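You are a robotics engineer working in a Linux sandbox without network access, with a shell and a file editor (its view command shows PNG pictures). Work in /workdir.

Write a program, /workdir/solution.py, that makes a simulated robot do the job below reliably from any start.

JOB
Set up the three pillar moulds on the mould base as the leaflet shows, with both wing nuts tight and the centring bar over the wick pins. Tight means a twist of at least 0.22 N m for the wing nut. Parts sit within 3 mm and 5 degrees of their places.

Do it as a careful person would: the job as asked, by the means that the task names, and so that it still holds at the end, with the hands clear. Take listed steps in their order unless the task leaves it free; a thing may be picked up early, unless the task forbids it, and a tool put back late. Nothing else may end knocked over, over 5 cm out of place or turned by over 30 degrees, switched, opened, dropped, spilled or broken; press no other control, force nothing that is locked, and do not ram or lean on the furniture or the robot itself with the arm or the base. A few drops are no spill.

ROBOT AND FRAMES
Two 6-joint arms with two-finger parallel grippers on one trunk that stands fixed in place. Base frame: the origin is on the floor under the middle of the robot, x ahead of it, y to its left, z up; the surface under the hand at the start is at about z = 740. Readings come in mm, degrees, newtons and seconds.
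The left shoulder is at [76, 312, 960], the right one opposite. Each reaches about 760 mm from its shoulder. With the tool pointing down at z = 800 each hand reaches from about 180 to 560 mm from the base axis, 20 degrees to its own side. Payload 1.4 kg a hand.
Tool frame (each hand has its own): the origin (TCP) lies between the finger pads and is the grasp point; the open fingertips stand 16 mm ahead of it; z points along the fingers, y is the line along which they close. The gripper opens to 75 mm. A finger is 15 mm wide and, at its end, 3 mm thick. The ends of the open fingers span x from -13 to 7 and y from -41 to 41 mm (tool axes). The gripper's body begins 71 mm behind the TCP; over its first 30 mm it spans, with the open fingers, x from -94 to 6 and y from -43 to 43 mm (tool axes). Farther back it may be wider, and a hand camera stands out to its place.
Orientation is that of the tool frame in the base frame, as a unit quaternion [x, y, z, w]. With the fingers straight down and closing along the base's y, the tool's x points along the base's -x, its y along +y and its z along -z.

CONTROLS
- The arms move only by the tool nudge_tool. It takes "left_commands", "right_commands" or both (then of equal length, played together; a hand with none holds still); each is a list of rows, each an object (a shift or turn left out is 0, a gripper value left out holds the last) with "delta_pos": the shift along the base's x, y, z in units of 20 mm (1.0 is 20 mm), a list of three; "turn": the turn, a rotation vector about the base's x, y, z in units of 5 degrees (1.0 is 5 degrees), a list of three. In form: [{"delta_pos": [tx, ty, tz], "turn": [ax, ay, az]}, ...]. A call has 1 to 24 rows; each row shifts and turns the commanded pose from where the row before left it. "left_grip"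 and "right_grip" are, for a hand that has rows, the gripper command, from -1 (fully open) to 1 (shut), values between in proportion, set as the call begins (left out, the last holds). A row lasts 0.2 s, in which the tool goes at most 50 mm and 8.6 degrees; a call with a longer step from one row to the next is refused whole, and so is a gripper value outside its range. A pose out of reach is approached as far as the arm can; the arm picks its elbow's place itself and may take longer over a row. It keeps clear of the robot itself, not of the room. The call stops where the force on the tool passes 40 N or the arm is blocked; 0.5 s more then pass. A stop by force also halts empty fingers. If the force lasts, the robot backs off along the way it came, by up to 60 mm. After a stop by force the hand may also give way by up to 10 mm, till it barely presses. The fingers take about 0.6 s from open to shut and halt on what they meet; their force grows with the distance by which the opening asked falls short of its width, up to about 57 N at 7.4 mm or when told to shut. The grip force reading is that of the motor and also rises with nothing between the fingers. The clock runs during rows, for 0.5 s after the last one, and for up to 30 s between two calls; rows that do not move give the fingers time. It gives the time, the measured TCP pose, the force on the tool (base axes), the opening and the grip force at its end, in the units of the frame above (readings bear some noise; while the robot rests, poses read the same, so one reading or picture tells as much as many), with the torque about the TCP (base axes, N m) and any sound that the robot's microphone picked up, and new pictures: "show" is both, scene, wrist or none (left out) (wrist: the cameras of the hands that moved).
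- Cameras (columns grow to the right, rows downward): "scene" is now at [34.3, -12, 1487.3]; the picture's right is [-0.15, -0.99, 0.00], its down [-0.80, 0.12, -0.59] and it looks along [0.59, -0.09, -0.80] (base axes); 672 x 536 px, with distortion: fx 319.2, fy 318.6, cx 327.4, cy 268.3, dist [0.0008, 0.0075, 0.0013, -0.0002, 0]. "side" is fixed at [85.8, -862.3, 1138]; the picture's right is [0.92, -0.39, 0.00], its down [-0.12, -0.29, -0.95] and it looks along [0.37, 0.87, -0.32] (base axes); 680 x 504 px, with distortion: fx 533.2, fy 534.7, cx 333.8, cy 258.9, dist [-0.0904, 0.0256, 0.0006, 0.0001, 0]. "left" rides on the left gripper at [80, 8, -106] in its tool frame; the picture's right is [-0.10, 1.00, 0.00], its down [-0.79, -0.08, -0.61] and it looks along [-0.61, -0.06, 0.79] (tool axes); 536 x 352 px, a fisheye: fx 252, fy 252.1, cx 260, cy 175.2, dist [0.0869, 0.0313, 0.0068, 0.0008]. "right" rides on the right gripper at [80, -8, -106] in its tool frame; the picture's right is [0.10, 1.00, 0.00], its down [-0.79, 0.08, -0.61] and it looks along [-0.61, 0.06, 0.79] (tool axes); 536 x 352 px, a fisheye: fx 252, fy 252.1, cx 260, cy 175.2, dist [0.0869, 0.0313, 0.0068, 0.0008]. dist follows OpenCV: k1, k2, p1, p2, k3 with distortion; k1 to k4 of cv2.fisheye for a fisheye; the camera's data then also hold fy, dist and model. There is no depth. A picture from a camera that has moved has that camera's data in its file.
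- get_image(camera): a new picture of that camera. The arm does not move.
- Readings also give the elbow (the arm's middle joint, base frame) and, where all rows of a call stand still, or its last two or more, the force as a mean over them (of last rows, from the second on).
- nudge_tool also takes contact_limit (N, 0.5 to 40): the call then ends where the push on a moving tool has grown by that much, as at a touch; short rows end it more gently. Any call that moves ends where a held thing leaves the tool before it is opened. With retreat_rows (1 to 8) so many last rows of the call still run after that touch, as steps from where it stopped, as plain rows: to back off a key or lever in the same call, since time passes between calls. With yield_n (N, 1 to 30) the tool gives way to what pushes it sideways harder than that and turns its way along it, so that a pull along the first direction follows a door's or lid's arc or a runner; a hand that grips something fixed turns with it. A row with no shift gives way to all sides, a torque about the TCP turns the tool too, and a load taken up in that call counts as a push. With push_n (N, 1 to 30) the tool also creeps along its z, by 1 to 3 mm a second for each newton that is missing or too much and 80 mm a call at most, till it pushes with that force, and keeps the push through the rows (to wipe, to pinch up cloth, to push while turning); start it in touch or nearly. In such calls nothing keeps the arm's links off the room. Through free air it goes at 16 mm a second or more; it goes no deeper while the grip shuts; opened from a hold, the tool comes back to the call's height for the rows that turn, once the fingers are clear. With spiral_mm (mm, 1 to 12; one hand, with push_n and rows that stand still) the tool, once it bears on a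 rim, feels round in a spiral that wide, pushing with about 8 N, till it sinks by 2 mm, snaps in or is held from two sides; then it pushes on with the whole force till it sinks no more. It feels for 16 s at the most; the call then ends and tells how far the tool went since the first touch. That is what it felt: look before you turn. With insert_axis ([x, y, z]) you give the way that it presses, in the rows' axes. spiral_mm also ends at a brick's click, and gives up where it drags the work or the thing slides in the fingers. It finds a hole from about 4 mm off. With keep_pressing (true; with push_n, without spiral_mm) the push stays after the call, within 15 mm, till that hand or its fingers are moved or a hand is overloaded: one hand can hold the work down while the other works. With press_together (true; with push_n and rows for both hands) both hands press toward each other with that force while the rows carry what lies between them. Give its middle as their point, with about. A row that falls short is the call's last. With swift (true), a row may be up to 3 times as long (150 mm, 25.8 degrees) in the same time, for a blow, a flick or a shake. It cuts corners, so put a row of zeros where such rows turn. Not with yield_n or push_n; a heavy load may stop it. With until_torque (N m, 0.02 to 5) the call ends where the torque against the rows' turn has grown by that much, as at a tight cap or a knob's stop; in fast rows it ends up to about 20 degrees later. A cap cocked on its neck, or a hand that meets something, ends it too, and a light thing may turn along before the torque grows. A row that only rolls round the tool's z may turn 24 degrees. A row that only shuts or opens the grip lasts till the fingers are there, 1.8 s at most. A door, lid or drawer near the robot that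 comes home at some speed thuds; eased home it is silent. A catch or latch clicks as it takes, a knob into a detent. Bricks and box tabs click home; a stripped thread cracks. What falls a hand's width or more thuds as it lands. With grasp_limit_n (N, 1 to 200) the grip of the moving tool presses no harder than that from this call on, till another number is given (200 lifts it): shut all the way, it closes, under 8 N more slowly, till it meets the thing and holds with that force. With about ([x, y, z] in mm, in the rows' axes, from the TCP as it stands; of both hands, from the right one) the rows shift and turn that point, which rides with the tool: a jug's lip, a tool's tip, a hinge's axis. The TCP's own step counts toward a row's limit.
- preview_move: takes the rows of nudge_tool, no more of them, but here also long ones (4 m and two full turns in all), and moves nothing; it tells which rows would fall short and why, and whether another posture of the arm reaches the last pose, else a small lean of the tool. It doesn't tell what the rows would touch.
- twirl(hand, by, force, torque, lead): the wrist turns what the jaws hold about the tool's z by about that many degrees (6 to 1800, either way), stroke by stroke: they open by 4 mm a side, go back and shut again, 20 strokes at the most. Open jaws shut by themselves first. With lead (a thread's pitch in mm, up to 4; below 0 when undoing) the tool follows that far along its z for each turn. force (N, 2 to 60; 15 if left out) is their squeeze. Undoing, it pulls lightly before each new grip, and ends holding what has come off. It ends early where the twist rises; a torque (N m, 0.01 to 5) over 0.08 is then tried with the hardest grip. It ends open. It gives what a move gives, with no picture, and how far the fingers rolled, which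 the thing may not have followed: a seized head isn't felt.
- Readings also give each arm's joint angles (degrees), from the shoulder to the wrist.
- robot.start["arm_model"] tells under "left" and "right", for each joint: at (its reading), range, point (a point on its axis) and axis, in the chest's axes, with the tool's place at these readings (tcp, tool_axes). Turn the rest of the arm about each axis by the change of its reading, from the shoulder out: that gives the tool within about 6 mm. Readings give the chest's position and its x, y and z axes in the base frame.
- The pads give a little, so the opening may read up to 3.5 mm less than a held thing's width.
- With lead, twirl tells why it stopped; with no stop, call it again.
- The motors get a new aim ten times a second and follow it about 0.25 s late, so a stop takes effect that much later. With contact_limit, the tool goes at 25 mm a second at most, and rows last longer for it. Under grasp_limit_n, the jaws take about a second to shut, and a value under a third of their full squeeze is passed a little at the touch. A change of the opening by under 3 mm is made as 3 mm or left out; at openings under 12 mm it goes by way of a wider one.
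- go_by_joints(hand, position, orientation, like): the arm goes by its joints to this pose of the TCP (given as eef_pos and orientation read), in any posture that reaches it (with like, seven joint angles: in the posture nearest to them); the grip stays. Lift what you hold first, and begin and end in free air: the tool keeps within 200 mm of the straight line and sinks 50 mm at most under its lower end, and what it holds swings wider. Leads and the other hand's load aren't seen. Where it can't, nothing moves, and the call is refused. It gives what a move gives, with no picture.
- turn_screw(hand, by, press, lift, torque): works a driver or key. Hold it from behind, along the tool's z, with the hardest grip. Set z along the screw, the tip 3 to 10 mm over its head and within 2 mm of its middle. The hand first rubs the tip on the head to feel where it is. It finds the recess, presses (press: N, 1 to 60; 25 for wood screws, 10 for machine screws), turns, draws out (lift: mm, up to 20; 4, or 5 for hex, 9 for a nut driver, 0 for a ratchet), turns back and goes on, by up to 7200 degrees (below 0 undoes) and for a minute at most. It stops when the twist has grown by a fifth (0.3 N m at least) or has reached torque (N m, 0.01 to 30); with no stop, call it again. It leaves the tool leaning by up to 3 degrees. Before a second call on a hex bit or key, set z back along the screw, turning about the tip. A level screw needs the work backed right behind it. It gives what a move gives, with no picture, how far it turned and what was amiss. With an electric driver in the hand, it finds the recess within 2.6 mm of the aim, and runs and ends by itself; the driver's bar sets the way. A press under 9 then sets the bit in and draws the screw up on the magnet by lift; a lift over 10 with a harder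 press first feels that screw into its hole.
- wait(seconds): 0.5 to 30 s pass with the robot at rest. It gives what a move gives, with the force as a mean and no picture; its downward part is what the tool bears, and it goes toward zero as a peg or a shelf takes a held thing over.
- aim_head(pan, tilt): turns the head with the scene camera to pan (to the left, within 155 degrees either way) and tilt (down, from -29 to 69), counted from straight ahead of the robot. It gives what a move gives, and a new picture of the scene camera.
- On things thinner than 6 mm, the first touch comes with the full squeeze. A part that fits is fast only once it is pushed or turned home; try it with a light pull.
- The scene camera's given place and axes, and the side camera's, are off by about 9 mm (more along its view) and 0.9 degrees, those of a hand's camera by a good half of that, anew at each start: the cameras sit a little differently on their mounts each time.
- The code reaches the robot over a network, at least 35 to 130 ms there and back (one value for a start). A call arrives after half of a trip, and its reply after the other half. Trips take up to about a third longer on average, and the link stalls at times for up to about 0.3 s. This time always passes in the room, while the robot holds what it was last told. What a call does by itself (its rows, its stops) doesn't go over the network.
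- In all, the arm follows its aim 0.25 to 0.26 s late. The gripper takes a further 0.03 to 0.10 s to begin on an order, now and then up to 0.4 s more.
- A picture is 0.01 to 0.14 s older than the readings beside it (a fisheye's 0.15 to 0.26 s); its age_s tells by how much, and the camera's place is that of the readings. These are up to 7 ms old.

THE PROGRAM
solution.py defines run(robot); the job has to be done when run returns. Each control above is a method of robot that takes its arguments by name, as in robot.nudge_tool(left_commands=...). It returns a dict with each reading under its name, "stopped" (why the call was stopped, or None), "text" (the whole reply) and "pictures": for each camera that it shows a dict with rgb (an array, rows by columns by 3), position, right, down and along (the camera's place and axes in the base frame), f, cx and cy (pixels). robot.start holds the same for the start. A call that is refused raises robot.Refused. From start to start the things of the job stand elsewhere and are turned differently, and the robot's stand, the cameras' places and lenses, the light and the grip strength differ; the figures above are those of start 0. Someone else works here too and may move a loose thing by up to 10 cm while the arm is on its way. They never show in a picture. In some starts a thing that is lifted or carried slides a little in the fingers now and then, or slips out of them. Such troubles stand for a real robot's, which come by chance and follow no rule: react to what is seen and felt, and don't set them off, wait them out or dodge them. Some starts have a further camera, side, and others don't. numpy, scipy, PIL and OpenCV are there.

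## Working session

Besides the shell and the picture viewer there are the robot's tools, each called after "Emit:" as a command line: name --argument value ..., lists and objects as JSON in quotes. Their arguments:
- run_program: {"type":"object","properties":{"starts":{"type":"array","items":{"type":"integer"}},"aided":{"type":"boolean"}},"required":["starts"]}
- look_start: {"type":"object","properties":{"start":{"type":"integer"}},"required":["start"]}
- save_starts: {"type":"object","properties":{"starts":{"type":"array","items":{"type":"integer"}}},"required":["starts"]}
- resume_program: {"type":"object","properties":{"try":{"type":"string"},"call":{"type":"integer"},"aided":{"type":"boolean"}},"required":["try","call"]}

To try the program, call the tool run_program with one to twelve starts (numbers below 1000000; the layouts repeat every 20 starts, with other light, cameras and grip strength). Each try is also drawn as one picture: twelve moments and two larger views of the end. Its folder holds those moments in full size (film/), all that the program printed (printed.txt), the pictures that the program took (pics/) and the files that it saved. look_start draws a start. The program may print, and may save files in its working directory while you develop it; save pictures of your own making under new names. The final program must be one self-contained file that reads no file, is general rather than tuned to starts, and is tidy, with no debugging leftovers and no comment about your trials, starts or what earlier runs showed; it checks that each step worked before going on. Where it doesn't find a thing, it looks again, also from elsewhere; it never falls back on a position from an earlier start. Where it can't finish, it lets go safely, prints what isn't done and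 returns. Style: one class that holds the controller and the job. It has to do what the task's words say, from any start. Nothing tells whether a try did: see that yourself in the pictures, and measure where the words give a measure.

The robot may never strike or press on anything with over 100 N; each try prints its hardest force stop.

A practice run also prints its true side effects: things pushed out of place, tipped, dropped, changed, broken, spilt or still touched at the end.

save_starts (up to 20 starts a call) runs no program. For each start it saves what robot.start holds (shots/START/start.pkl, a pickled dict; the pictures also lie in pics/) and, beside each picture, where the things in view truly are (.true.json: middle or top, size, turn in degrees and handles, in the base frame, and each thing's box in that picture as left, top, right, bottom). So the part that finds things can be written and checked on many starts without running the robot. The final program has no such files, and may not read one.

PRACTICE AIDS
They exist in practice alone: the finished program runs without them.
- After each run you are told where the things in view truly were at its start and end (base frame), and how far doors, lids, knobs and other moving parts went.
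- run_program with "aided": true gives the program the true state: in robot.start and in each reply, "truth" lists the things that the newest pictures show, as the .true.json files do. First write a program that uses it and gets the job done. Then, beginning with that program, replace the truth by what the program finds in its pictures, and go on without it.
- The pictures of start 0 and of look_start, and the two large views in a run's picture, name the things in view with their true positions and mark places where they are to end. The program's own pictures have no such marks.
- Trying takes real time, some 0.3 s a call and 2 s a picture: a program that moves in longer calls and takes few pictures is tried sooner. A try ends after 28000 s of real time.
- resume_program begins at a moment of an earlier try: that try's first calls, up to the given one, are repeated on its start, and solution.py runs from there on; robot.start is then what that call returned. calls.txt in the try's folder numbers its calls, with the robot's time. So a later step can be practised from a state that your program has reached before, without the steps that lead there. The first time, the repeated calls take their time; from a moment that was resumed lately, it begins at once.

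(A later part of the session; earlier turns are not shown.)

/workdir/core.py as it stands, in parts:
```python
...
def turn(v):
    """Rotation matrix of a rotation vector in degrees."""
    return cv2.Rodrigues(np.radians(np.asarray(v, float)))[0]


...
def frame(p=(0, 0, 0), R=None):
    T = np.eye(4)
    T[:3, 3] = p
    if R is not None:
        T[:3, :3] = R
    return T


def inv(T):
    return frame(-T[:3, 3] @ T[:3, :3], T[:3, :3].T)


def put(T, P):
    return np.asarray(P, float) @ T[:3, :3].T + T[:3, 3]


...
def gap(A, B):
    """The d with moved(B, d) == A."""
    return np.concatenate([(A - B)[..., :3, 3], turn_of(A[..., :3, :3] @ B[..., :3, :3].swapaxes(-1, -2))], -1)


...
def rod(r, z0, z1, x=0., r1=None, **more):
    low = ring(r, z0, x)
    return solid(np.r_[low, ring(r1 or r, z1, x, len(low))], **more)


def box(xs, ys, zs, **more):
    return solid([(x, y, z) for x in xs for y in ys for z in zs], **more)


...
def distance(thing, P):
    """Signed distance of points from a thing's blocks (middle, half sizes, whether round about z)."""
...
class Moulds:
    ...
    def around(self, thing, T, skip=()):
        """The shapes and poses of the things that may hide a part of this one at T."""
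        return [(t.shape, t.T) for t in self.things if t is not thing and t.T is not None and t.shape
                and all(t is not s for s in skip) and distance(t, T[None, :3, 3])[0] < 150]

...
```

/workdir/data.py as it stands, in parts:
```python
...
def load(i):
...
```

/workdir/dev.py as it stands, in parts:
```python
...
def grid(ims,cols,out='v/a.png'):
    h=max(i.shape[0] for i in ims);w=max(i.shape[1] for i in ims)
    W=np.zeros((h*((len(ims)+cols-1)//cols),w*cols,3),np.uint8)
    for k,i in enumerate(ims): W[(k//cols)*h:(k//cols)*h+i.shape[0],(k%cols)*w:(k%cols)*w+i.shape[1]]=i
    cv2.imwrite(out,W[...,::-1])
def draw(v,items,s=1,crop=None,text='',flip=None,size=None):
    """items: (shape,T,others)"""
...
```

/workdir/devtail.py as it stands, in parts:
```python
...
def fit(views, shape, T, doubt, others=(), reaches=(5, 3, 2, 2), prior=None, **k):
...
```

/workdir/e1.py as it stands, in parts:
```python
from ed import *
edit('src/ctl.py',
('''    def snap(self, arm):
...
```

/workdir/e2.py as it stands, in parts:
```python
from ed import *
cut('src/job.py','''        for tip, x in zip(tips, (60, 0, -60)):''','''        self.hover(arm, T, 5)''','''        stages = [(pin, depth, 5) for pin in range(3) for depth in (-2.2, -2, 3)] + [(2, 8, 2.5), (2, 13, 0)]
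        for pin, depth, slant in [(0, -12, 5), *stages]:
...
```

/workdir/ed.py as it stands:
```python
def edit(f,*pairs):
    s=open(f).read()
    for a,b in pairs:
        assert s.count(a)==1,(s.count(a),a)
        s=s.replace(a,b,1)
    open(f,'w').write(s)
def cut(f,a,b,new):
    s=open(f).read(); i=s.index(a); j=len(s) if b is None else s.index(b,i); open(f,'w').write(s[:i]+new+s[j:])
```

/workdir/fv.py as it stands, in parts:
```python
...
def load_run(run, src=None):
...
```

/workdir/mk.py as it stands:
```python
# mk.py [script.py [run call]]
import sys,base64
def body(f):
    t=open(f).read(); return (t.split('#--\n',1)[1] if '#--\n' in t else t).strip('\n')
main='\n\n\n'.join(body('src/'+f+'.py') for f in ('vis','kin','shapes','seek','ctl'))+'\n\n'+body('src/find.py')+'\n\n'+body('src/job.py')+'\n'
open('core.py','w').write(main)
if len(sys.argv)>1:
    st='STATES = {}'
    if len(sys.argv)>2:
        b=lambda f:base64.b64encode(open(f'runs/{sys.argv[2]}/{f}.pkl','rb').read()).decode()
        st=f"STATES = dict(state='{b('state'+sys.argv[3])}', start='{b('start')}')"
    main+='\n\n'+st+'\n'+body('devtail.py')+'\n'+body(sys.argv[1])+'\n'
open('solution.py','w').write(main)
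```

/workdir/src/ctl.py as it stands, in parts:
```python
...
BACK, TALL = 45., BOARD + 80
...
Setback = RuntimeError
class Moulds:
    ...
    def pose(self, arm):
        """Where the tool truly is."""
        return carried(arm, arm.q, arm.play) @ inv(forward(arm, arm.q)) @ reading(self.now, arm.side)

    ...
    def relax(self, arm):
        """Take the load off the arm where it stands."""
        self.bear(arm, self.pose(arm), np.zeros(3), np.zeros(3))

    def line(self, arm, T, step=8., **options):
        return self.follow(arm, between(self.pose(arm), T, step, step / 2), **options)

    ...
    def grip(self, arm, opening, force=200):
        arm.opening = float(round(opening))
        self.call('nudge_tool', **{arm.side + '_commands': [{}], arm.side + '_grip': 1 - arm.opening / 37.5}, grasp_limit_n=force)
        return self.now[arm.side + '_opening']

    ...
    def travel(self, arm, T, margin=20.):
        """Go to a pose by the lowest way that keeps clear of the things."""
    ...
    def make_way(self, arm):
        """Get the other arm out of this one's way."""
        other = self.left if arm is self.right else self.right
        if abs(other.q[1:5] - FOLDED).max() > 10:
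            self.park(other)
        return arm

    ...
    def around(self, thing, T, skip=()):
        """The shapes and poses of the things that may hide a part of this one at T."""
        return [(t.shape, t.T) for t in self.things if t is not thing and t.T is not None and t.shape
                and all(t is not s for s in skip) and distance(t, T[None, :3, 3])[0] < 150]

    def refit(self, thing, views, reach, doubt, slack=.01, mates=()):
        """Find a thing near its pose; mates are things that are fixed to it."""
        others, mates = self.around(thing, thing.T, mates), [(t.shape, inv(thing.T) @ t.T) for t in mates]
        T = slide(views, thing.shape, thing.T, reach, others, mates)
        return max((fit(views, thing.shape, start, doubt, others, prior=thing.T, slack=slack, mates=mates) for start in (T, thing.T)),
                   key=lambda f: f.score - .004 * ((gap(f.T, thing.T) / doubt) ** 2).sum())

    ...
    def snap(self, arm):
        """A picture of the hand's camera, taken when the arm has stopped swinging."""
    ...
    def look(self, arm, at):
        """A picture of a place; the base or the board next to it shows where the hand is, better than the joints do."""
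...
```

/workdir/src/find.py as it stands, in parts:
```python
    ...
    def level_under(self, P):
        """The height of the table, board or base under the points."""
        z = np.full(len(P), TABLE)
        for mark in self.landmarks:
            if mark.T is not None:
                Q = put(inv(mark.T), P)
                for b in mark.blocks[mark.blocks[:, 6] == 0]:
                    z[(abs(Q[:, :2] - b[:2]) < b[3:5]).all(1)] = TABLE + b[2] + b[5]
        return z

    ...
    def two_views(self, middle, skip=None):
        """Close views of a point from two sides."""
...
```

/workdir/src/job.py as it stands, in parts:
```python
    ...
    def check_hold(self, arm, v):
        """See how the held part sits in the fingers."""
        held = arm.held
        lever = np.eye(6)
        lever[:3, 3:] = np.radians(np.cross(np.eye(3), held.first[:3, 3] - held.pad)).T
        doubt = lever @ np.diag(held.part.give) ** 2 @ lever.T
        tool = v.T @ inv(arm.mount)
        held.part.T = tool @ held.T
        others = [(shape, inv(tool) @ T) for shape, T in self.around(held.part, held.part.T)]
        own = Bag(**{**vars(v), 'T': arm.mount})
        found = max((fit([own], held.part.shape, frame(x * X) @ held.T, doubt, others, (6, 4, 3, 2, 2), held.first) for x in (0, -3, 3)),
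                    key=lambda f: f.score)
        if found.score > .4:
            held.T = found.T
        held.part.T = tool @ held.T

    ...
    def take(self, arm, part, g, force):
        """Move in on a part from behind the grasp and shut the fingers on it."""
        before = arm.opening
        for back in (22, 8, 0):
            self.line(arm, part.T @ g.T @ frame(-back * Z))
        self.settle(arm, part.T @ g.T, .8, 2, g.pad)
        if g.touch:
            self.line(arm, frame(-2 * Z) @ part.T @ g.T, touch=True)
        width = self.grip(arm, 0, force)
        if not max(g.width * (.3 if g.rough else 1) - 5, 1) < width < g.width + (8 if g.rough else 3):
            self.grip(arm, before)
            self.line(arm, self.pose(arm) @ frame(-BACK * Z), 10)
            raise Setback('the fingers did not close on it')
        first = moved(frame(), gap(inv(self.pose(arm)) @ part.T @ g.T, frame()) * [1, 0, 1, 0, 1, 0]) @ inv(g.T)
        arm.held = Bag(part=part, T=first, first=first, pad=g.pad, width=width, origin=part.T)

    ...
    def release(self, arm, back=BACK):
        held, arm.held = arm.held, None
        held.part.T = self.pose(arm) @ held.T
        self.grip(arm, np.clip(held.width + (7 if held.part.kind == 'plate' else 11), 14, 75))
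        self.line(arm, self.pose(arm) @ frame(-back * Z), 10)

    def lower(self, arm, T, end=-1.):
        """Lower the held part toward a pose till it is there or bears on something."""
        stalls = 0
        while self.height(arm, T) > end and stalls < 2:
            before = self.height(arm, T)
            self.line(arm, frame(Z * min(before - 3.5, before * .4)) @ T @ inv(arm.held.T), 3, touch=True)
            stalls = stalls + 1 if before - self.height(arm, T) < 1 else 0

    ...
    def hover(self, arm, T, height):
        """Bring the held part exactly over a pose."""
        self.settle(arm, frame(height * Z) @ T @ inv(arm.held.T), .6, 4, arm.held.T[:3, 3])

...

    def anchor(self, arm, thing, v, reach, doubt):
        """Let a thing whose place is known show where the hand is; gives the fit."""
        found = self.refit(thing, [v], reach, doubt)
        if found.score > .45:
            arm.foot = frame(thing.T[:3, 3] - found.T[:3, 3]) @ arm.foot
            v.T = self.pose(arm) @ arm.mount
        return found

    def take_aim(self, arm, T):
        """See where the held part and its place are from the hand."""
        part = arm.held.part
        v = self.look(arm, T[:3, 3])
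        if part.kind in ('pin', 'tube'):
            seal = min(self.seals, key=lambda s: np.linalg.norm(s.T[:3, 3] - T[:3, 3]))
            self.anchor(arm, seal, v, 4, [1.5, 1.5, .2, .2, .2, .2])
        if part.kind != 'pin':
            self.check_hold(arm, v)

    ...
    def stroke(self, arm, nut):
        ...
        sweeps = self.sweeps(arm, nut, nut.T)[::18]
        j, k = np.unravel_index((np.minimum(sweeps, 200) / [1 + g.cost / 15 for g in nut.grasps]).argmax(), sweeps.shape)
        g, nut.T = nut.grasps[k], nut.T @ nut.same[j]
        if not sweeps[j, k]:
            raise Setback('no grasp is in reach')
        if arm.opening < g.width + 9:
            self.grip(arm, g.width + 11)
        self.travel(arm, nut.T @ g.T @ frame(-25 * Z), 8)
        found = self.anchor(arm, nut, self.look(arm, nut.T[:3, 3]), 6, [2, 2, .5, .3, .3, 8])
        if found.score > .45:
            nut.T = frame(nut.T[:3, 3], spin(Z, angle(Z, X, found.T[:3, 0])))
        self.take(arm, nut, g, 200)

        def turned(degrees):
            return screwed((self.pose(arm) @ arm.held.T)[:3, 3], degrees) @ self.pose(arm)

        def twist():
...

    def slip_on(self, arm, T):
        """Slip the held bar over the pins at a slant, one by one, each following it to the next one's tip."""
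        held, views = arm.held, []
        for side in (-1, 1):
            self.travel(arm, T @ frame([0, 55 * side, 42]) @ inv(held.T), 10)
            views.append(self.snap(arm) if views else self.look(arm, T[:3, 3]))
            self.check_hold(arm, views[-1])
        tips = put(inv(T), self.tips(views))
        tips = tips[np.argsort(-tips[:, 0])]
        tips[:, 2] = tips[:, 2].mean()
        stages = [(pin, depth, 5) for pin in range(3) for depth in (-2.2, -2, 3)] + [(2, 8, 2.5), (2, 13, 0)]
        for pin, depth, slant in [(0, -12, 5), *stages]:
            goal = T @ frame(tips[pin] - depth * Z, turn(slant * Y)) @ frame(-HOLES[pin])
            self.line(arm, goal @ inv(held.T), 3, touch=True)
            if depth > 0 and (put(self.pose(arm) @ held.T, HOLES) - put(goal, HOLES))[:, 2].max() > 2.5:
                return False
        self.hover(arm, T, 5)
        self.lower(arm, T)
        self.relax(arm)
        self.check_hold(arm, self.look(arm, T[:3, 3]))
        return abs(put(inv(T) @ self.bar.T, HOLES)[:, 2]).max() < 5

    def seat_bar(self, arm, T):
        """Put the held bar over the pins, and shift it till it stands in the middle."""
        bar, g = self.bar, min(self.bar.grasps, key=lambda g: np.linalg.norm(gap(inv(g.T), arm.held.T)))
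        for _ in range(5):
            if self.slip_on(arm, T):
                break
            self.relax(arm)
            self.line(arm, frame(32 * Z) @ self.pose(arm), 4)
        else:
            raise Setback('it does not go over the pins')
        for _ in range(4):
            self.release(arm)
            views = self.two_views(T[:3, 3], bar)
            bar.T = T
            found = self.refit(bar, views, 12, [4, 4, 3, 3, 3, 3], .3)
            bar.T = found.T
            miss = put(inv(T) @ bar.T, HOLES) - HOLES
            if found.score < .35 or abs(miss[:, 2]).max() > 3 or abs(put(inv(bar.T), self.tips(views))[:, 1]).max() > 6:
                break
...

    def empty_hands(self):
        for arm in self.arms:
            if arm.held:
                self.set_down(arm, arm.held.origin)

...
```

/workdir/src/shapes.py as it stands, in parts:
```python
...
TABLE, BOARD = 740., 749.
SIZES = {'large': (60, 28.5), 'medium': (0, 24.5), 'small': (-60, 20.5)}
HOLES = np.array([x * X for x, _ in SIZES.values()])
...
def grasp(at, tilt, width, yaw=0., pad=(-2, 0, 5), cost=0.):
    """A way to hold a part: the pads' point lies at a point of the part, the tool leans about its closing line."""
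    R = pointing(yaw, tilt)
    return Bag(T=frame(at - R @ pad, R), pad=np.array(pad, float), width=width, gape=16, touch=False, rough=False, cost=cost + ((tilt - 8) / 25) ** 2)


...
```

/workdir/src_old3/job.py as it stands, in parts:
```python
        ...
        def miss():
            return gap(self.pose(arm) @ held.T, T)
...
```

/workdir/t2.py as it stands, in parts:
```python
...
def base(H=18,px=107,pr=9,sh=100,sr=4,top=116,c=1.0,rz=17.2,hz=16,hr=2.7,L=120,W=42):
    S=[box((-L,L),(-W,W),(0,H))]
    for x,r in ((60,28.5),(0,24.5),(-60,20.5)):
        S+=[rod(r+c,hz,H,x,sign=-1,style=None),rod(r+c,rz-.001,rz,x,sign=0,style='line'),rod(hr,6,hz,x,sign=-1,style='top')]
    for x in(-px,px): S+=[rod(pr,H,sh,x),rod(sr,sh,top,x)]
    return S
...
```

```bash
cd /workdir && grep -E ">>|fit#" runs/035_start13/log.txt | cut -c1-240 | head -64
```

```text
   fit#0 clamp board pic[1080] score 0.77 seen 1015 d [ 2.5 -0.6 -0.9 -0.3 -0.5  0.1]
   fit#1 clamp board pic[1080] score 0.77 seen 1020 d [ 2.6 -0.6 -1.1 -0.3 -0.5  0.1]
   fit#2 clamp board pic[1083] score 0.82 seen 680 d [ 1.  -0.4  0.2 -0.4 -0.3  0. ]
   fit#3 clamp board pic[1083] score 0.82 seen 680 d [ 1.  -0.4  0.2 -0.4 -0.3  0. ]
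   fit#4 centring bar pic[1080, 1083] score 0.78 seen 1270 d [-0.3 -0.3 -3.8  6.3 -0.4 -0. ]
   fit#5 centring bar pic[1080, 1083] score 0.78 seen 1270 d [-0.3 -0.3 -3.8  6.3 -0.4 -0. ]
   fit#6 centring bar pic[1080, 1083] score 0.78 seen 1271 d [-0.2 -1.2  0.2 -2.2 -1.2 -0.3]
   fit#7 centring bar pic[1080, 1083] score 0.78 seen 1271 d [-0.2 -1.2  0.2 -2.2 -1.2 -0.3]
   fit#8 centring bar pic[1080, 1083] score 0.59 seen 1280 d [-0.7  0.9 -0.4  1.2 -0.3 -1.8]
>> INSPECT centring bar ([307.0, -490.0, 751.0], 27, 6) ([310.0, -487.0, 751.0], 27.0, 7)
>> PLAN centring bar right cost 4.4 final True grasp 7 [ 306.6 -489.5  745.2] [324.2 -77.3 848.6] tilts 19 15 0
   fit#9 clamp board pic[1088] score 0.71 seen 1237 d [ 1.1 -0.7  1.  -0.3 -0.1 -0.1]
   fit#10 clamp board pic[1088] score 0.70 seen 1234 d [ 1.1 -0.8  1.  -0.3 -0.1 -0.1]
   fit#11 centring bar pic[1088] score 0.78 seen 530 d [ 0.5  0.8 -0.2  0.  -0.1 -0.1]
   fit#12 centring bar pic[1088] score 0.78 seen 530 d [ 0.5  0.8 -0.3  0.  -0.  -0.1]
   fit#13 base pic[1098] score 0.46 seen 1072 d [ 1.4  1.6 -0.6 -0.7 -0.6 -0.1]
   fit#14 base pic[1098] score 0.47 seen 1085 d [ 1.7  1.4 -0.2 -0.7 -0.6 -0.3]
   fit#15 centring bar pic[1098] score 0.78 seen 618 d [-0.3 -0.1 -0.4 -0.1 -0.2  0.4]
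   fit#16 centring bar pic[1098] score 0.65 seen 469 d [-4.  -0.   1.1  0.   1.1  0.2]
   fit#17 centring bar pic[1098] score 0.68 seen 655 d [ 3.  -0.1 -2.  -0.1 -1.1  0.5]
>> HOLD [-0.3 -0.1 -0.4 -0.1 -0.2  0.4] ([372.0, -112.0, 895.0], 58, 0) ([374.0, -107.0, 895.0], 58.0, 0)
   fit#18 centring bar pic[1101] score 0.78 seen 624 d [-0.6 -0.1 -0.  -0.1 -0.7  0.4]
   fit#19 centring bar pic[1101] score 0.63 seen 472 d [-4.3 -0.   1.7 -0.   0.6  0.3]
   fit#20 centring bar pic[1101] score 0.68 seen 662 d [ 2.7 -0.1 -1.5 -0.1 -1.5  0.5]
>> HOLD [-0.6 -0.1 -0.  -0.1 -0.7  0.4] ([281.0, -50.0, 899.0], 58, 1) ([283.0, -45.0, 899.0], 58.0, 1)
   fit#21 tip pic[1098, 1101] score 0.49 seen 115 d [ 0.3  0.3 -1.3  0.9  0.9  0. ]
   fit#22 tip pic[1098, 1101] score 0.54 seen 132 d [-0.5 -0.  -1.5  0.4  0.3  0. ]
   fit#23 tip pic[1098, 1101] score 0.44 seen 146 d [ 0.2 -0.8 -0.9 -0.   0.3  0. ]
>> TIPS [-3.7 -1.1 -1.3] [-2.1 -0.7 -1.5] [-1.9  4.9 -0.9] true mid [([59.7, -0.3], 1), ([0.0, -0.0], 0), ([-59.5, 3.9], 4)]
>>   bar [-3.1  0.4  0.5 -0.  -0.1  0. ] [-1.2, -0.7, 0.0] (array([ -2.1,   3.4, 155. ]), -1.0, 6)
>>   bar [ 1.2  0.5  1.8 -0.  -0.3  0. ] [-0.1, 0.7, 0.0] (array([  0.5,  -0.9, 146. ]), -1.0, 6)
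>>   bar [-0.2 -0.4 -1.5 -0.2  0.3 -0. ] [-1.3, -0.2, 0.2] (array([ -0.9,  -0.5, 143. ]), -1.0, 6)
>>   bar [-0.2 -0.7  0.4 -0.2  0.2 -0. ] [0.3, -0.2, 0.0] (array([ -0.9,  -0.5, 140. ]), -1.0, 6)
>>   bar [-0.4 -0.4 -0.3  0.1  0.1 -0.1] [-1.3, -0.8, -0.1] (array([  0.,  -0., 139.]), -1.0, 6)
>>   bar [-0.7  0.3 -0.2 -0.  -0.2  0.2] [-0.1, -0.3, 0.2] (array([  0.9,   0.5, 139. ]), 0.0, 6)
>>   bar [-1.4 -0.3 -1.3 -0.2  0.2  0.2] [-1.2, -1.1, -1.0] (array([ -0.5,   0.9, 133. ]), 0.0, 6)
>>   bar [ 1.1 -0.8 -0.9 -0.3 -0.4 -0.2] [1.4, 0.6, 0.1] (array([  1. ,   4.1, 133. ]), -1.0, 6)
>>   bar [-1.  -1.   0.7 -0.2 -0.  -0. ] [-1.1, -0.2, 0.2] (array([ -0.9,   5.3, 134. ]), -1.0, 6)
>>   bar [-0.7 -0.   1.4  0.2 -0.1  0. ] [0.5, 0.4, 0.5] (array([  0.9,   6.3, 130. ]), -1.0, 6)
>>   bar [-1.4  0.3  0.1 -0.6 -0.1  0.1] [1.4, 0.8, 0.6] (array([  0.9,   6.3, 126. ]), 0.0, 4)
>>   bar [-0.9  0.4  1.1  0.3 -0.1  0.3] [1.3, 1.4, 0.0] (array([ -0. ,   5.8, 125. ]), 0.0, 1)
>> hover [ 0.5 -0.4  4.2 -0.1 -0.1  0.1] [1.4, 0.5, 0.2]
>>   bar [-0.2 -0.   0.  -0.1  0.1 -0. ] [0.1, 0.2, 0.7] (array([  2.2,   0.2, 116. ]), -1.0, 1)
>>   bar [ 0.1  0.6  3.2 -0.   0.  -0. ] [0.1, -0.7, 3.7] (array([  2.2,   0.2, 116. ]), -1.0, 1)
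>>   bar [ 0.1  0.8  3.3  0.  -0.1  0.1] [0.2, -0.1, 5.3] (array([  3.1,   0.7, 116. ]), -1.0, 1)
>> lower [ 0.1  0.8  0.2  0.  -0.1  0.1] [0.2, -0.1, 5.3]
   fit#24 base pic[1123] score 0.85 seen 458 d [-0.3  0.9 -1.6 -0.8  0.4  0.1]
   fit#25 base pic[1123] score 0.85 seen 458 d [-0.3  0.9 -1.6 -0.8  0.4  0.1]
   fit#26 centring bar pic[1123] score 0.78 seen 552 d [-0.  -0.1 -1.   0.  -0.1  0.2]
   fit#27 centring bar pic[1123] score 0.67 seen 396 d [-3.9 -0.   0.6 -0.1  1.1  0.1]
   fit#28 centring bar pic[1123] score 0.68 seen 585 d [ 3.1 -0.2 -2.6  0.1 -1.1  0.3]
>> HOLD [-0.  -0.1 -1.   0.  -0.1  0.2] ([324.0, -77.0, 857.0], 58, 1) ([327.0, -72.0, 856.0], 58.0, 1)
>> SLIP True [ 0.2  0.   2.8 -0.3 -1.  -0.2] [-0.3, -0.8, -0.1]
>>   is (array([  3.1,   0.7, 116. ]), -1.0, 1)
   fit#29 base pic[1128] score 0.60 seen 679 d [ 2.   4.  -3.1 -0.8 -0.1  0.2]
   fit#30 base pic[1128] score 0.60 seen 678 d [ 2.   3.9 -3.1 -0.8 -0.1  0.2]
   fit#31 base pic[1131] score 0.67 seen 1355 d [-0.9  0.8  0.1  0.2  0.3  0.2]
   fit#32 base pic[1131] score 0.67 seen 1355 d [-0.9  0.8  0.1  0.2  0.3  0.2]
   fit#33 centring bar pic[1128, 1131] score 0.74 seen 853 d [ 1.8  1.3 -1.6 -0.2 -1.4  0.2]
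   fit#34 centring bar pic[1128, 1131] score 0.75 seen 852 d [ 1.8  1.3 -1.6 -0.2 -1.4  0.2]
   fit#35 tip pic[1128, 1131] score 0.38 seen 65 d [ 1.8 -0.3 -0.5  0.  -0.1 -0. ]
   fit#36 tip pic[1128, 1131] score 0.32 seen 92 d [-0.7  0.4  0.4  0.1  0.1  0. ]
   fit#37 tip pic[1128, 1131] score 0.22 seen 109 d [-0.1  0.2  0.4  0.3  0.4 -0. ]
>> TIPS [17.7  5.3 -0.5] [2.6 7.7 0.4] [-11.4  13.    0.4] true mid [([61.1, -0.6], 1), ([1.4, -0.3], 1), ([-58.8, 0.8], 1)]
```

```bash
cd /workdir && python fv.py 035_start13 3 560 14w 30w 32w 21 34 && grep -E ">>" runs/035_start13/log.txt | cut -c1-240 | sed -n 27,34p
```

```text
>> SEAT bar False [ 2.1 -0.8 -1.6 -1.3 -0.6  0.2] (array([  2.2,   0.2, 115. ]), -1.0, 0)
>> SETBACK centring bar it does not sit in its place call 1131
>> INSPECT centring bar ([341.0, -85.0, 773.0], 58, 2) ([327.0, -73.0, 855.0], 58.0, 0)
>> SETBACK centring bar no grasp is in reach call 1137
>> INSPECT centring bar None ([327.0, -73.0, 855.0], 58.0, 0)
>> SETBACK centring bar things are not where they were call 1143
>> SURVEY False ['centring bar']
>>   found centring bar None ([327.0, -73.0, 855.0], 58.0, 0)
```

View /workdir/v/a.png

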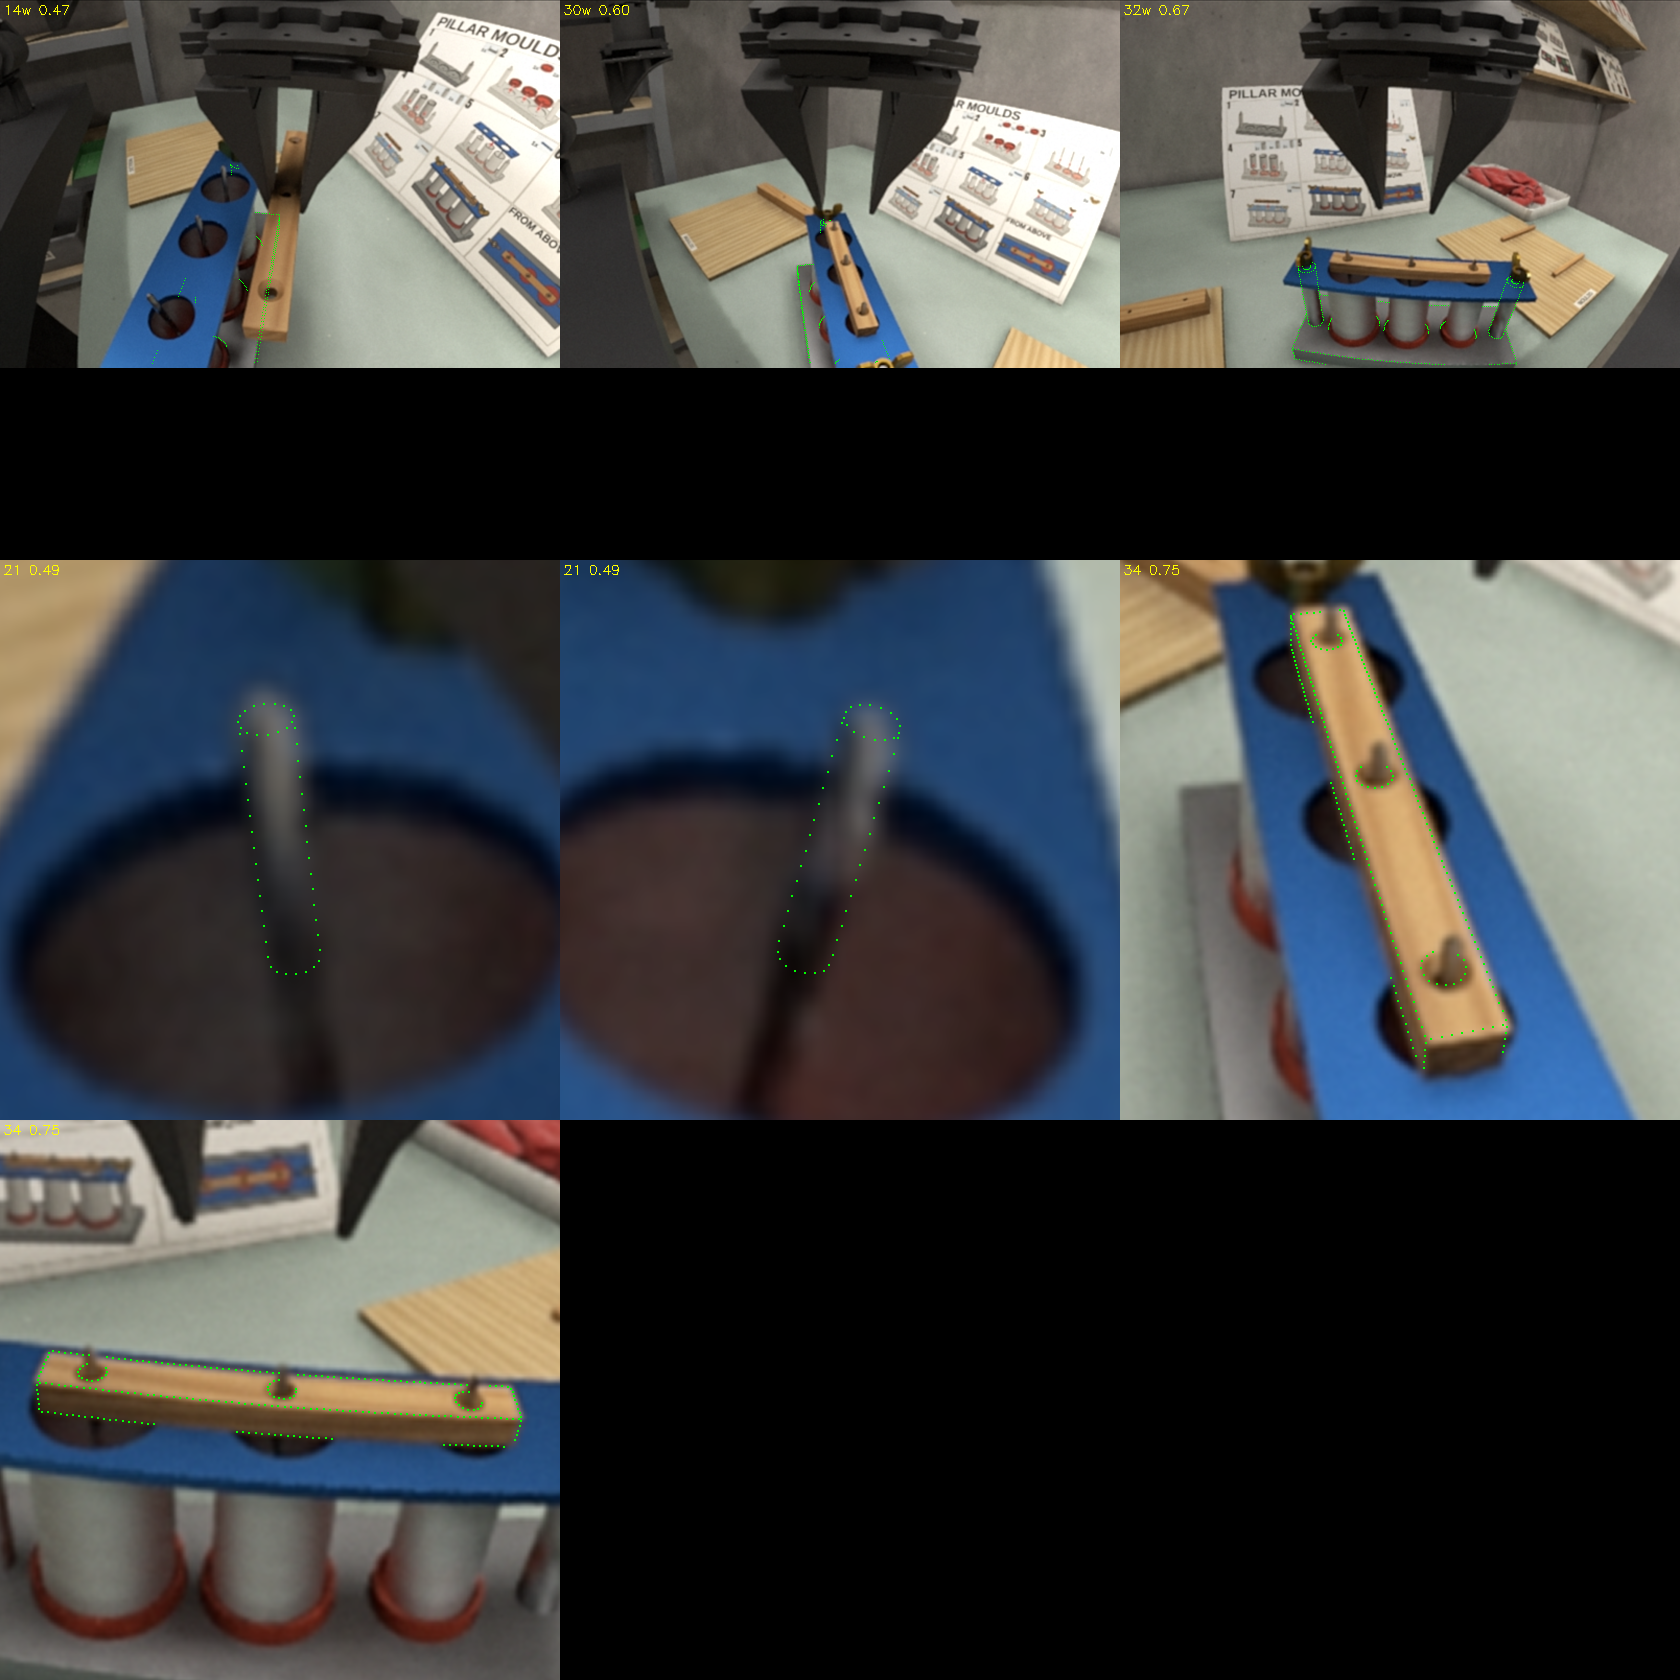

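```bash
cd /workdir && cat > e3.py <<'E'
from ed import *
edit('src/ctl.py',("distance(t, T[None, :3, 3])[0] < 150]","distance(t, T[None, :3, 3])[0] < (150 if thing.grasps else 240)]"))
edit('src/find.py',('''        """The height of the table, board or base under the points."""
        z = np.full(len(P), TABLE)
        for mark in self.landmarks:
''','''        """The height of the table, board, base or seated plate under the points."""
        z = np.full(len(P), TABLE)
        for mark in self.landmarks + [self.plate] * self.plate.seated:
'''),("z[(abs(Q[:, :2] - b[:2]) < b[3:5]).all(1)] = TABLE + b[2] + b[5]","z[(abs(Q[:, :2] - b[:2]) < b[3:5]).all(1)] = (mark.T[2, 3] if mark.grasps else TABLE) + b[2] + b[5]"))
cut('src/job.py','    def anchor(self','    def take_aim','''    def anchor(self, arm, thing, views, reach, doubt):
        """Let a thing whose place is known show where the hand is; gives the fit."""
        found = self.refit(thing, views, reach, doubt)
        if found.score > .45:
            shift = frame(thing.T[:3, 3] - found.T[:3, 3])
            arm.foot = shift @ arm.foot
            for v in views:
                v.T = shift @ v.T
        return found

''')
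edit('src/job.py',("self.anchor(arm, seal, v, 4,","self.anchor(arm, seal, [v], 4,"),("self.anchor(arm, nut, self.look(arm, nut.T[:3, 3]), 6,","self.anchor(arm, nut, [self.look(arm, nut.T[:3, 3])], 6,"))
cut('src/job.py','    def slip_on(self','    def empty_hands(self):','''    def slip_on(self, arm, T):
        """Slip the held bar over the pins at a slant, one by one, each following it to the next one's tip."""
        held, views = arm.held, []
        for side in (-1, 1):
            self.travel(arm, T @ frame([0, 55 * side, 42]) @ inv(held.T), 10)
            views.append(self.snap(arm) if views else self.look(arm, T[:3, 3]))
            self.check_hold(arm, views[-1])
        self.anchor(arm, self.plate, views, 6, [3, 3, 3, .3, .3, .3])
        tips = put(inv(T), self.tips(views))
        tips = tips[np.argsort(-tips[:, 0])]
        tips[:, 2] = tips[:, 2].mean()
        stages = [(pin, depth, 5) for pin in range(3) for depth in (-2.2, -2, 3)] + [(2, 8, 2.5), (2, 13, 0)]
        for pin, depth, slant in [(0, -12, 5), *stages]:
            goal = T @ frame(tips[pin] - depth * Z, turn(slant * Y)) @ frame(-HOLES[pin])
            self.line(arm, goal @ inv(held.T), 3, touch=True)
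            if depth > 0 and (put(self.pose(arm) @ held.T, HOLES) - put(goal, HOLES))[:, 2].max() > 2.8:
                return False
        self.lay_bar(arm, T)
        self.check_hold(arm, self.snap(arm))
        return abs(put(inv(T) @ self.bar.T, HOLES)[:, 2]).max() < 6

    def lay_bar(self, arm, T):
        self.hover(arm, T, 3)
        self.lower(arm, T)
        self.relax(arm)

    def seat_bar(self, arm, T):
        """Put the held bar over the pins, and shift it till it lies in the middle."""
        bar, g = self.bar, arm.held.grasp
        for _ in range(5):
            if self.slip_on(arm, T):
                break
            self.relax(arm)
            self.line(arm, frame(32 * Z) @ self.pose(arm), 4)
        else:
            raise Setback('it does not go over the pins')
        for tolerance in 1.6, 1.8, 2, 2.2, 2.4:
            self.release(arm)
            views = self.two_views(T[:3, 3], bar)
            for v in views:
                self.anchor(arm, self.plate, [v], 4, [2, 2, 2, .3, .3, .3])
            bar.T = T
            found = self.refit(bar, views, 12, [4, 4, 3, 3, 3, 3], .3)
            bar.T, miss = found.T, put(inv(T) @ found.T, HOLES) - HOLES
            if found.score < .35 or abs(miss[:, 2]).max() > 4:
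                break
            bar.seated = np.linalg.norm(miss[:, :2], axis=1).max() < tolerance
            if bar.seated:
                return
            self.grip(self.make_way(arm), g.width + g.gape)
            self.travel(arm, bar.T @ g.T @ frame(-BACK * Z))
            self.anchor(arm, bar, [self.look(arm, T[:3, 3])], 6, [2, 2, 2, .3, .3, 1])
            self.take(arm, bar, g, bar.force)
            self.lay_bar(arm, T)
        raise Setback('it does not sit in its place')

''')
edit('src/job.py',("first=first, pad=g.pad, width=width, origin=part.T)","first=first, grasp=g, width=width, origin=part.T)"),("held.first[:3, 3] - held.pad)","held.first[:3, 3] - held.grasp.pad)"))
E
python e3.py && cat > t1.py <<'E'
import sys; from fv import *
S,m,F,view=load_run('035_start13'); st=pickle.load(open('runs/032_start13/state1076.pkl','rb'))
for t,d in zip(m.things,st['things']): vars(t).update(d)
np.set_printoptions(precision=2,suppress=True)
def views(i):
    f=F[i]; out=[]
    for j,(n,side,T) in enumerate(f['views']):
        v=view(n,side,T); v.free=np.unpackbits(f['free'][j]).reshape(v.free.shape); out.append(v)
    return out
V=views(21); m.bar.T=None
for d in ([3,3,3,.3,.3,.3],[3,3,3,1,1,1]):
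    f=m.refit(m.plate,V,6,d); print(f.score,f.seen,gap(inv(m.base.T)@f.T,inv(m.base.T)@m.plate.T))
V=views(34); m.bar.T=m.base.T@m.bar.home
for v in V:
    f=m.refit(m.plate,[v],4,[2,2,2,.3,.3,.3]); print(f.score,f.seen,gap(inv(m.base.T)@f.T,inv(m.base.T)@m.plate.T)); v.T=frame((m.plate.T-f.T)[:3,3])@v.T
f=m.refit(m.bar,V,12,[4,4,3,3,3,3],.3); print(f.score,gap(inv(m.base.T)@f.T,m.bar.home))
E
python t1.py
```

```text
0.5920028036323273 1396.4435170235297 [-0.29 -0.29  0.31 -0.06 -0.19 -0.19]
0.5924840404143774 1399.1653814979982 [-0.33 -0.31  0.36 -0.2  -0.26 -0.24]
0.6803978974578084 412.42053451878445 [ 1.79 -0.3  -0.64  0.05  0.23 -0.18]
0.7354828947905465 590.8940476564703 [ 0.77 -2.12 -2.05  0.07  0.    0.02]
0.7407432070637996 [ 0.06 -0.78 -1.27 -1.68 -0.45  0.09]
```

```bash
cd /workdir && cat >> t1.py <<'E'
print('flat')
for anch in (0,1):
    V=views(34); m.bar.T=m.base.T@m.bar.home
    for v in V*anch:
        f=m.refit(m.plate,[v],4,[2,2,2,.3,.3,.3]); v.T=frame((m.plate.T-f.T)[:3,3])@v.T
    for W in (V,V[:1],V[1:]):
        f=m.refit(m.bar,W,12,[4,4,.2,.2,.2,3],.3); print(anch,len(W),f.score,gap(inv(m.base.T)@f.T,m.bar.home))
V=views(34); ims=[]
for v in V:
    f=m.refit(m.plate,[v],4,[2,2,2,.3,.3,.3]); ims.append(draw(v,[(m.plate.shape,f.T,m.around(m.plate,f.T))],crop=True,size=800))
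V=views(21); m.bar.T=None; f=m.refit(m.plate,V,6,[3,3,3,.3,.3,.3])
for v in V: ims.append(draw(v,[(m.plate.shape,f.T,m.around(m.plate,f.T))],crop=True,size=800))
grid(ims,2)
E
python t1.py
```

```text
0.5920028036323273 1396.4435170235297 [-0.29 -0.29  0.31 -0.06 -0.19 -0.19]
0.5924840404143774 1399.1653814979982 [-0.33 -0.31  0.36 -0.2  -0.26 -0.24]
0.6803978974578084 412.42053451878445 [ 1.79 -0.3  -0.64  0.05  0.23 -0.18]
0.7354828947905465 590.8940476564703 [ 0.77 -2.12 -2.05  0.07  0.    0.02]
0.7407432070637996 [ 0.06 -0.78 -1.27 -1.68 -0.45  0.09]
flat
0 2 0.7651065913804964 [ 2.6   0.06 -0.21 -0.09 -0.07 -0.25]
0 1 0.7236984962277159 [-0.92 -0.56  0.07 -0.02 -0.09 -0.38]
0 1 0.8729288654956439 [ 2.77  1.53 -0.05 -0.05 -0.   -0.34]
1 2 0.7363911151854798 [ 0.81  0.08 -0.15 -0.1  -0.06 -0.24]
1 1 0.708397566086812 [-2.26 -0.45  0.06 -0.02 -0.06 -0.38]
1 1 0.8673463527618176 [ 1.77  1.59  0.05 -0.06  0.02 -0.4 ]
```

View /workdir/v/a.png

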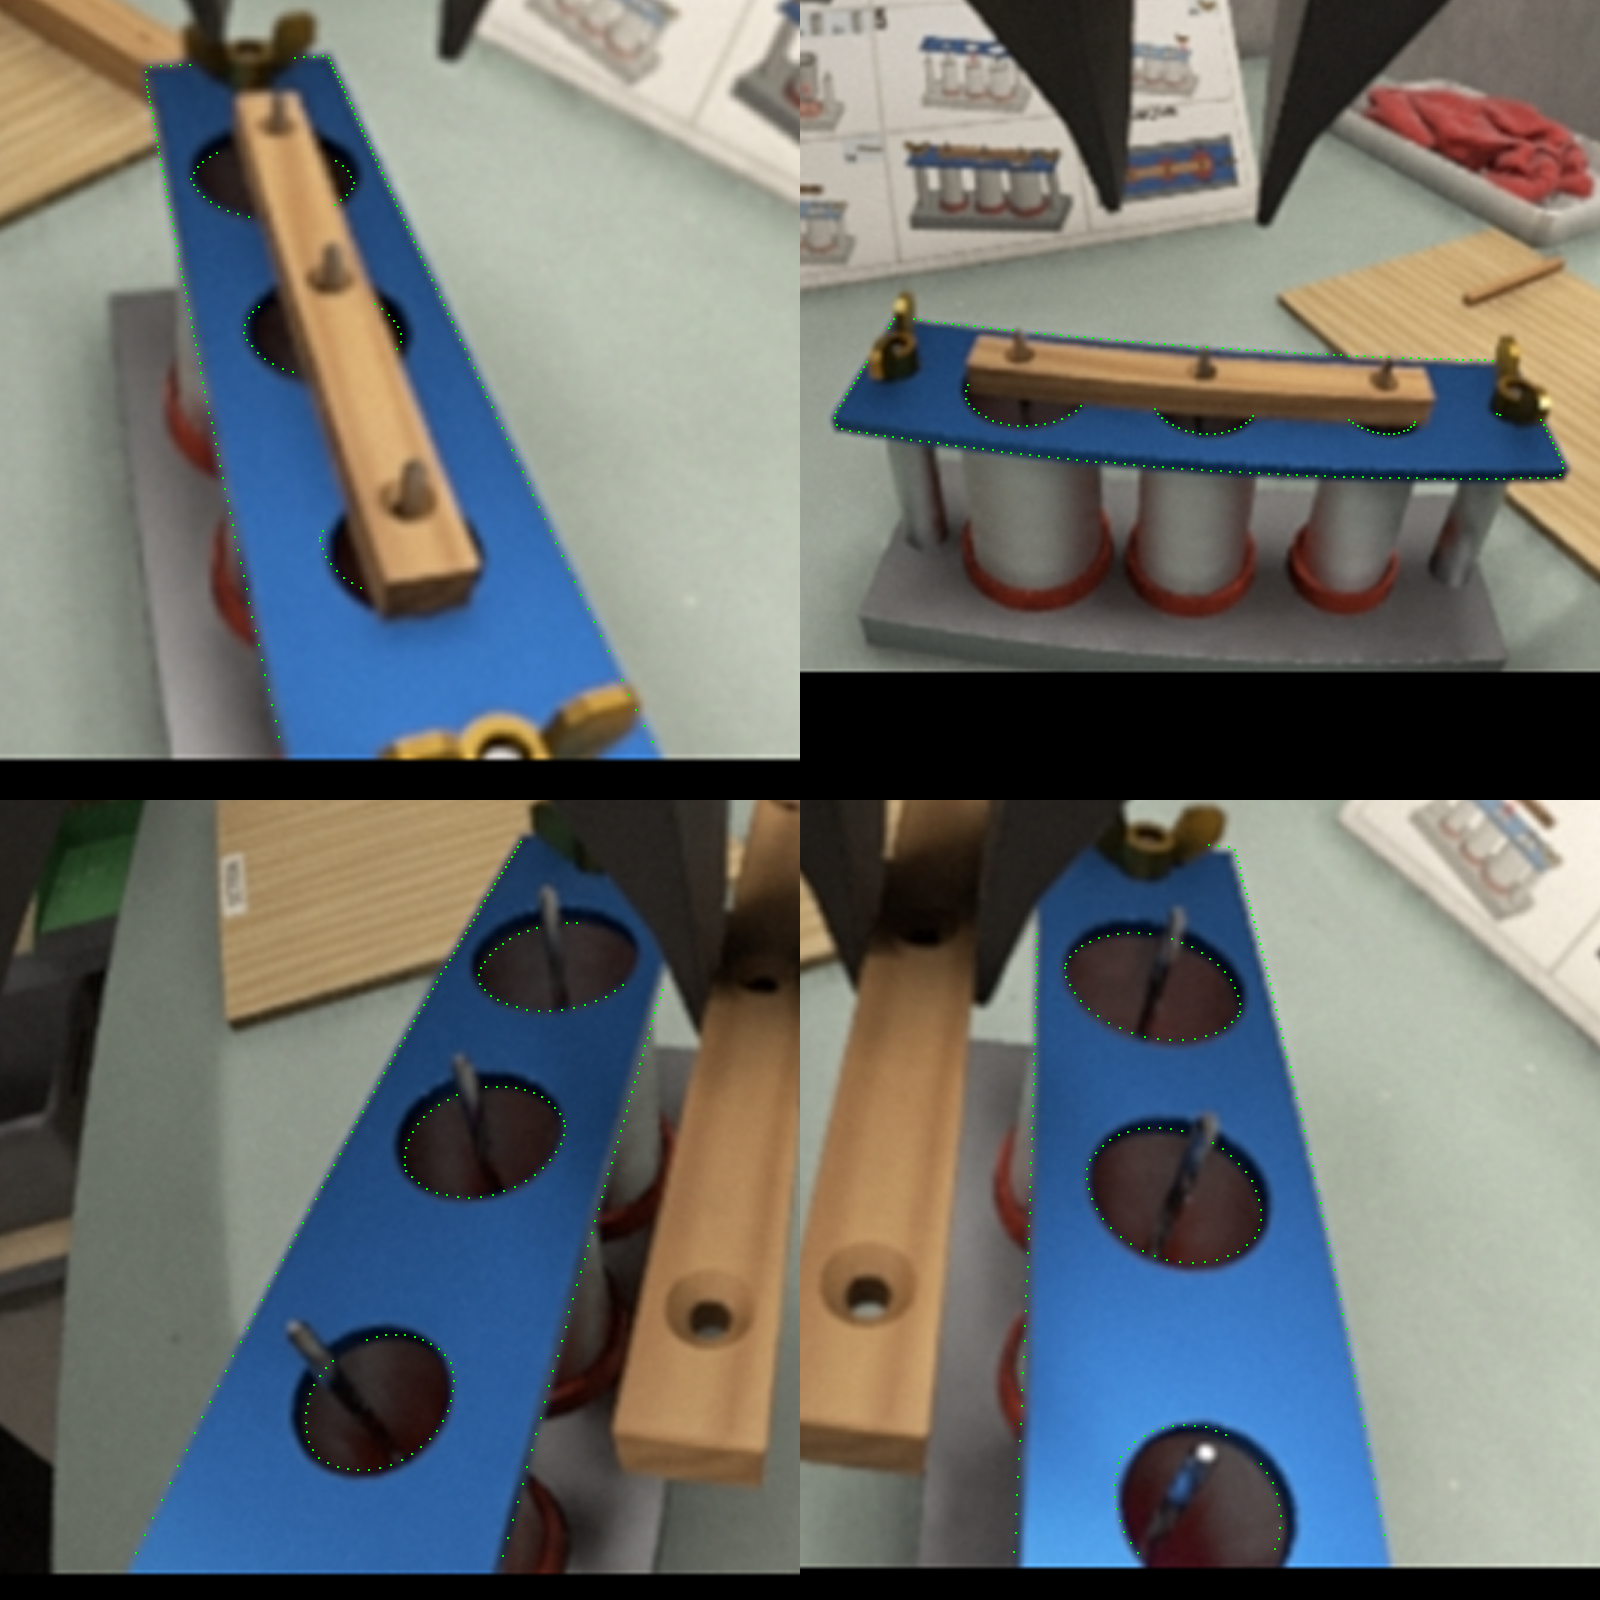

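```bash
cd /workdir && python mk.py && python -c "import solution" && cat > t2.py <<'E'
import sys; from fv import *
S,m,F,view=load_run('035_start13'); st=pickle.load(open('runs/032_start13/state1076.pkl','rb'))
for t,d in zip(m.things,st['things']): vars(t).update(d)
np.set_printoptions(precision=2,suppress=True)
def views(i):
    f=F[i]; out=[]
    for j,(n,side,T) in enumerate(f['views']):
        v=view(n,side,T); v.free=np.unpackbits(f['free'][j]).reshape(v.free.shape); out.append(v)
    return out
def shape(kind):
    t='blue' if kind=='tint' else None
    s=[S.box((-118,118),(-28,28),(0,6),tint=t)]
    return s+[S.rod(r-6.5,0,6,x,sign=-1,tint=t,style='top' if kind=='top' else 'step') for x,r in S.SIZES.values()]+[S.rod(4.5,0,6,x,sign=-1,tint=t) for x in (-106,106)]
rel=lambda A,B:gap(inv(m.base.T)@A,inv(m.base.T)@B)
for kind in 'tint','step','top':
    print(kind); m.plate.shape=shape(kind)
    V=views(21); m.bar.T=None
    f=m.refit(m.plate,V,6,[3,3,3,.3,.3,.3]); print(' pair',round(f.score,2),int(f.seen),rel(f.T,m.plate.T))
    V=views(34); m.bar.T=m.base.T@m.bar.home
    for v in V:
        f=m.refit(m.plate,[v],4,[2,2,2,.3,.3,.3]); print(' one',round(f.score,2),int(f.seen),rel(f.T,m.plate.T)); v.T=frame((m.plate.T-f.T)[:3,3])@v.T
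    for W in (V,V[:1],V[1:]):
        f=m.refit(m.bar,W,12,[4,4,.2,.2,.2,3],.3); print(' bar',len(W),round(f.score,2),rel(f.T,m.bar.T))
E
python t2.py
```

```text
tint
 pair 0.59 1396 [-0.29 -0.29  0.31 -0.06 -0.19 -0.19]
 one 0.68 412 [ 1.79 -0.3  -0.64  0.05  0.23 -0.18]
 one 0.74 590 [ 0.77 -2.12 -2.05  0.07  0.    0.02]
 bar 2 0.74 [ 0.81  0.08 -0.15 -0.1  -0.06 -0.24]
 bar 1 0.71 [-2.26 -0.45  0.06 -0.02 -0.06 -0.38]
 bar 1 0.87 [ 1.77  1.59  0.05 -0.06  0.02 -0.4 ]
step
 pair 0.67 2109 [-1.58 -0.07  0.41  0.67 -0.08  0.22]
 one 0.76 692 [-2.34 -0.13  0.89 -0.07 -0.18 -0.09]
 one 0.76 873 [ 0.58  0.08 -0.99 -0.13 -0.02 -0.02]
 bar 2 0.81 [ 1.5   0.04 -0.05 -0.09 -0.14 -0.22]
 bar 1 0.76 [ 0.79 -0.15  0.07 -0.03 -0.1  -0.35]
 bar 1 0.88 [ 2.14  0.53  0.02 -0.05  0.   -0.37]
top
 pair 0.72 1786 [-1.67 -0.07  0.33  0.71 -0.02  0.22]
 one 0.81 640 [-2.62 -0.12  0.94 -0.06 -0.23 -0.08]
 one 0.77 862 [ 0.57  0.1  -0.97 -0.12 -0.03 -0.02]
 bar 2 0.81 [ 1.63  0.06 -0.04 -0.08 -0.13 -0.23]
 bar 1 0.76 [ 1.08 -0.14  0.07 -0.02 -0.09 -0.36]
 bar 1 0.88 [ 2.13  0.55  0.02 -0.05  0.   -0.37]
```

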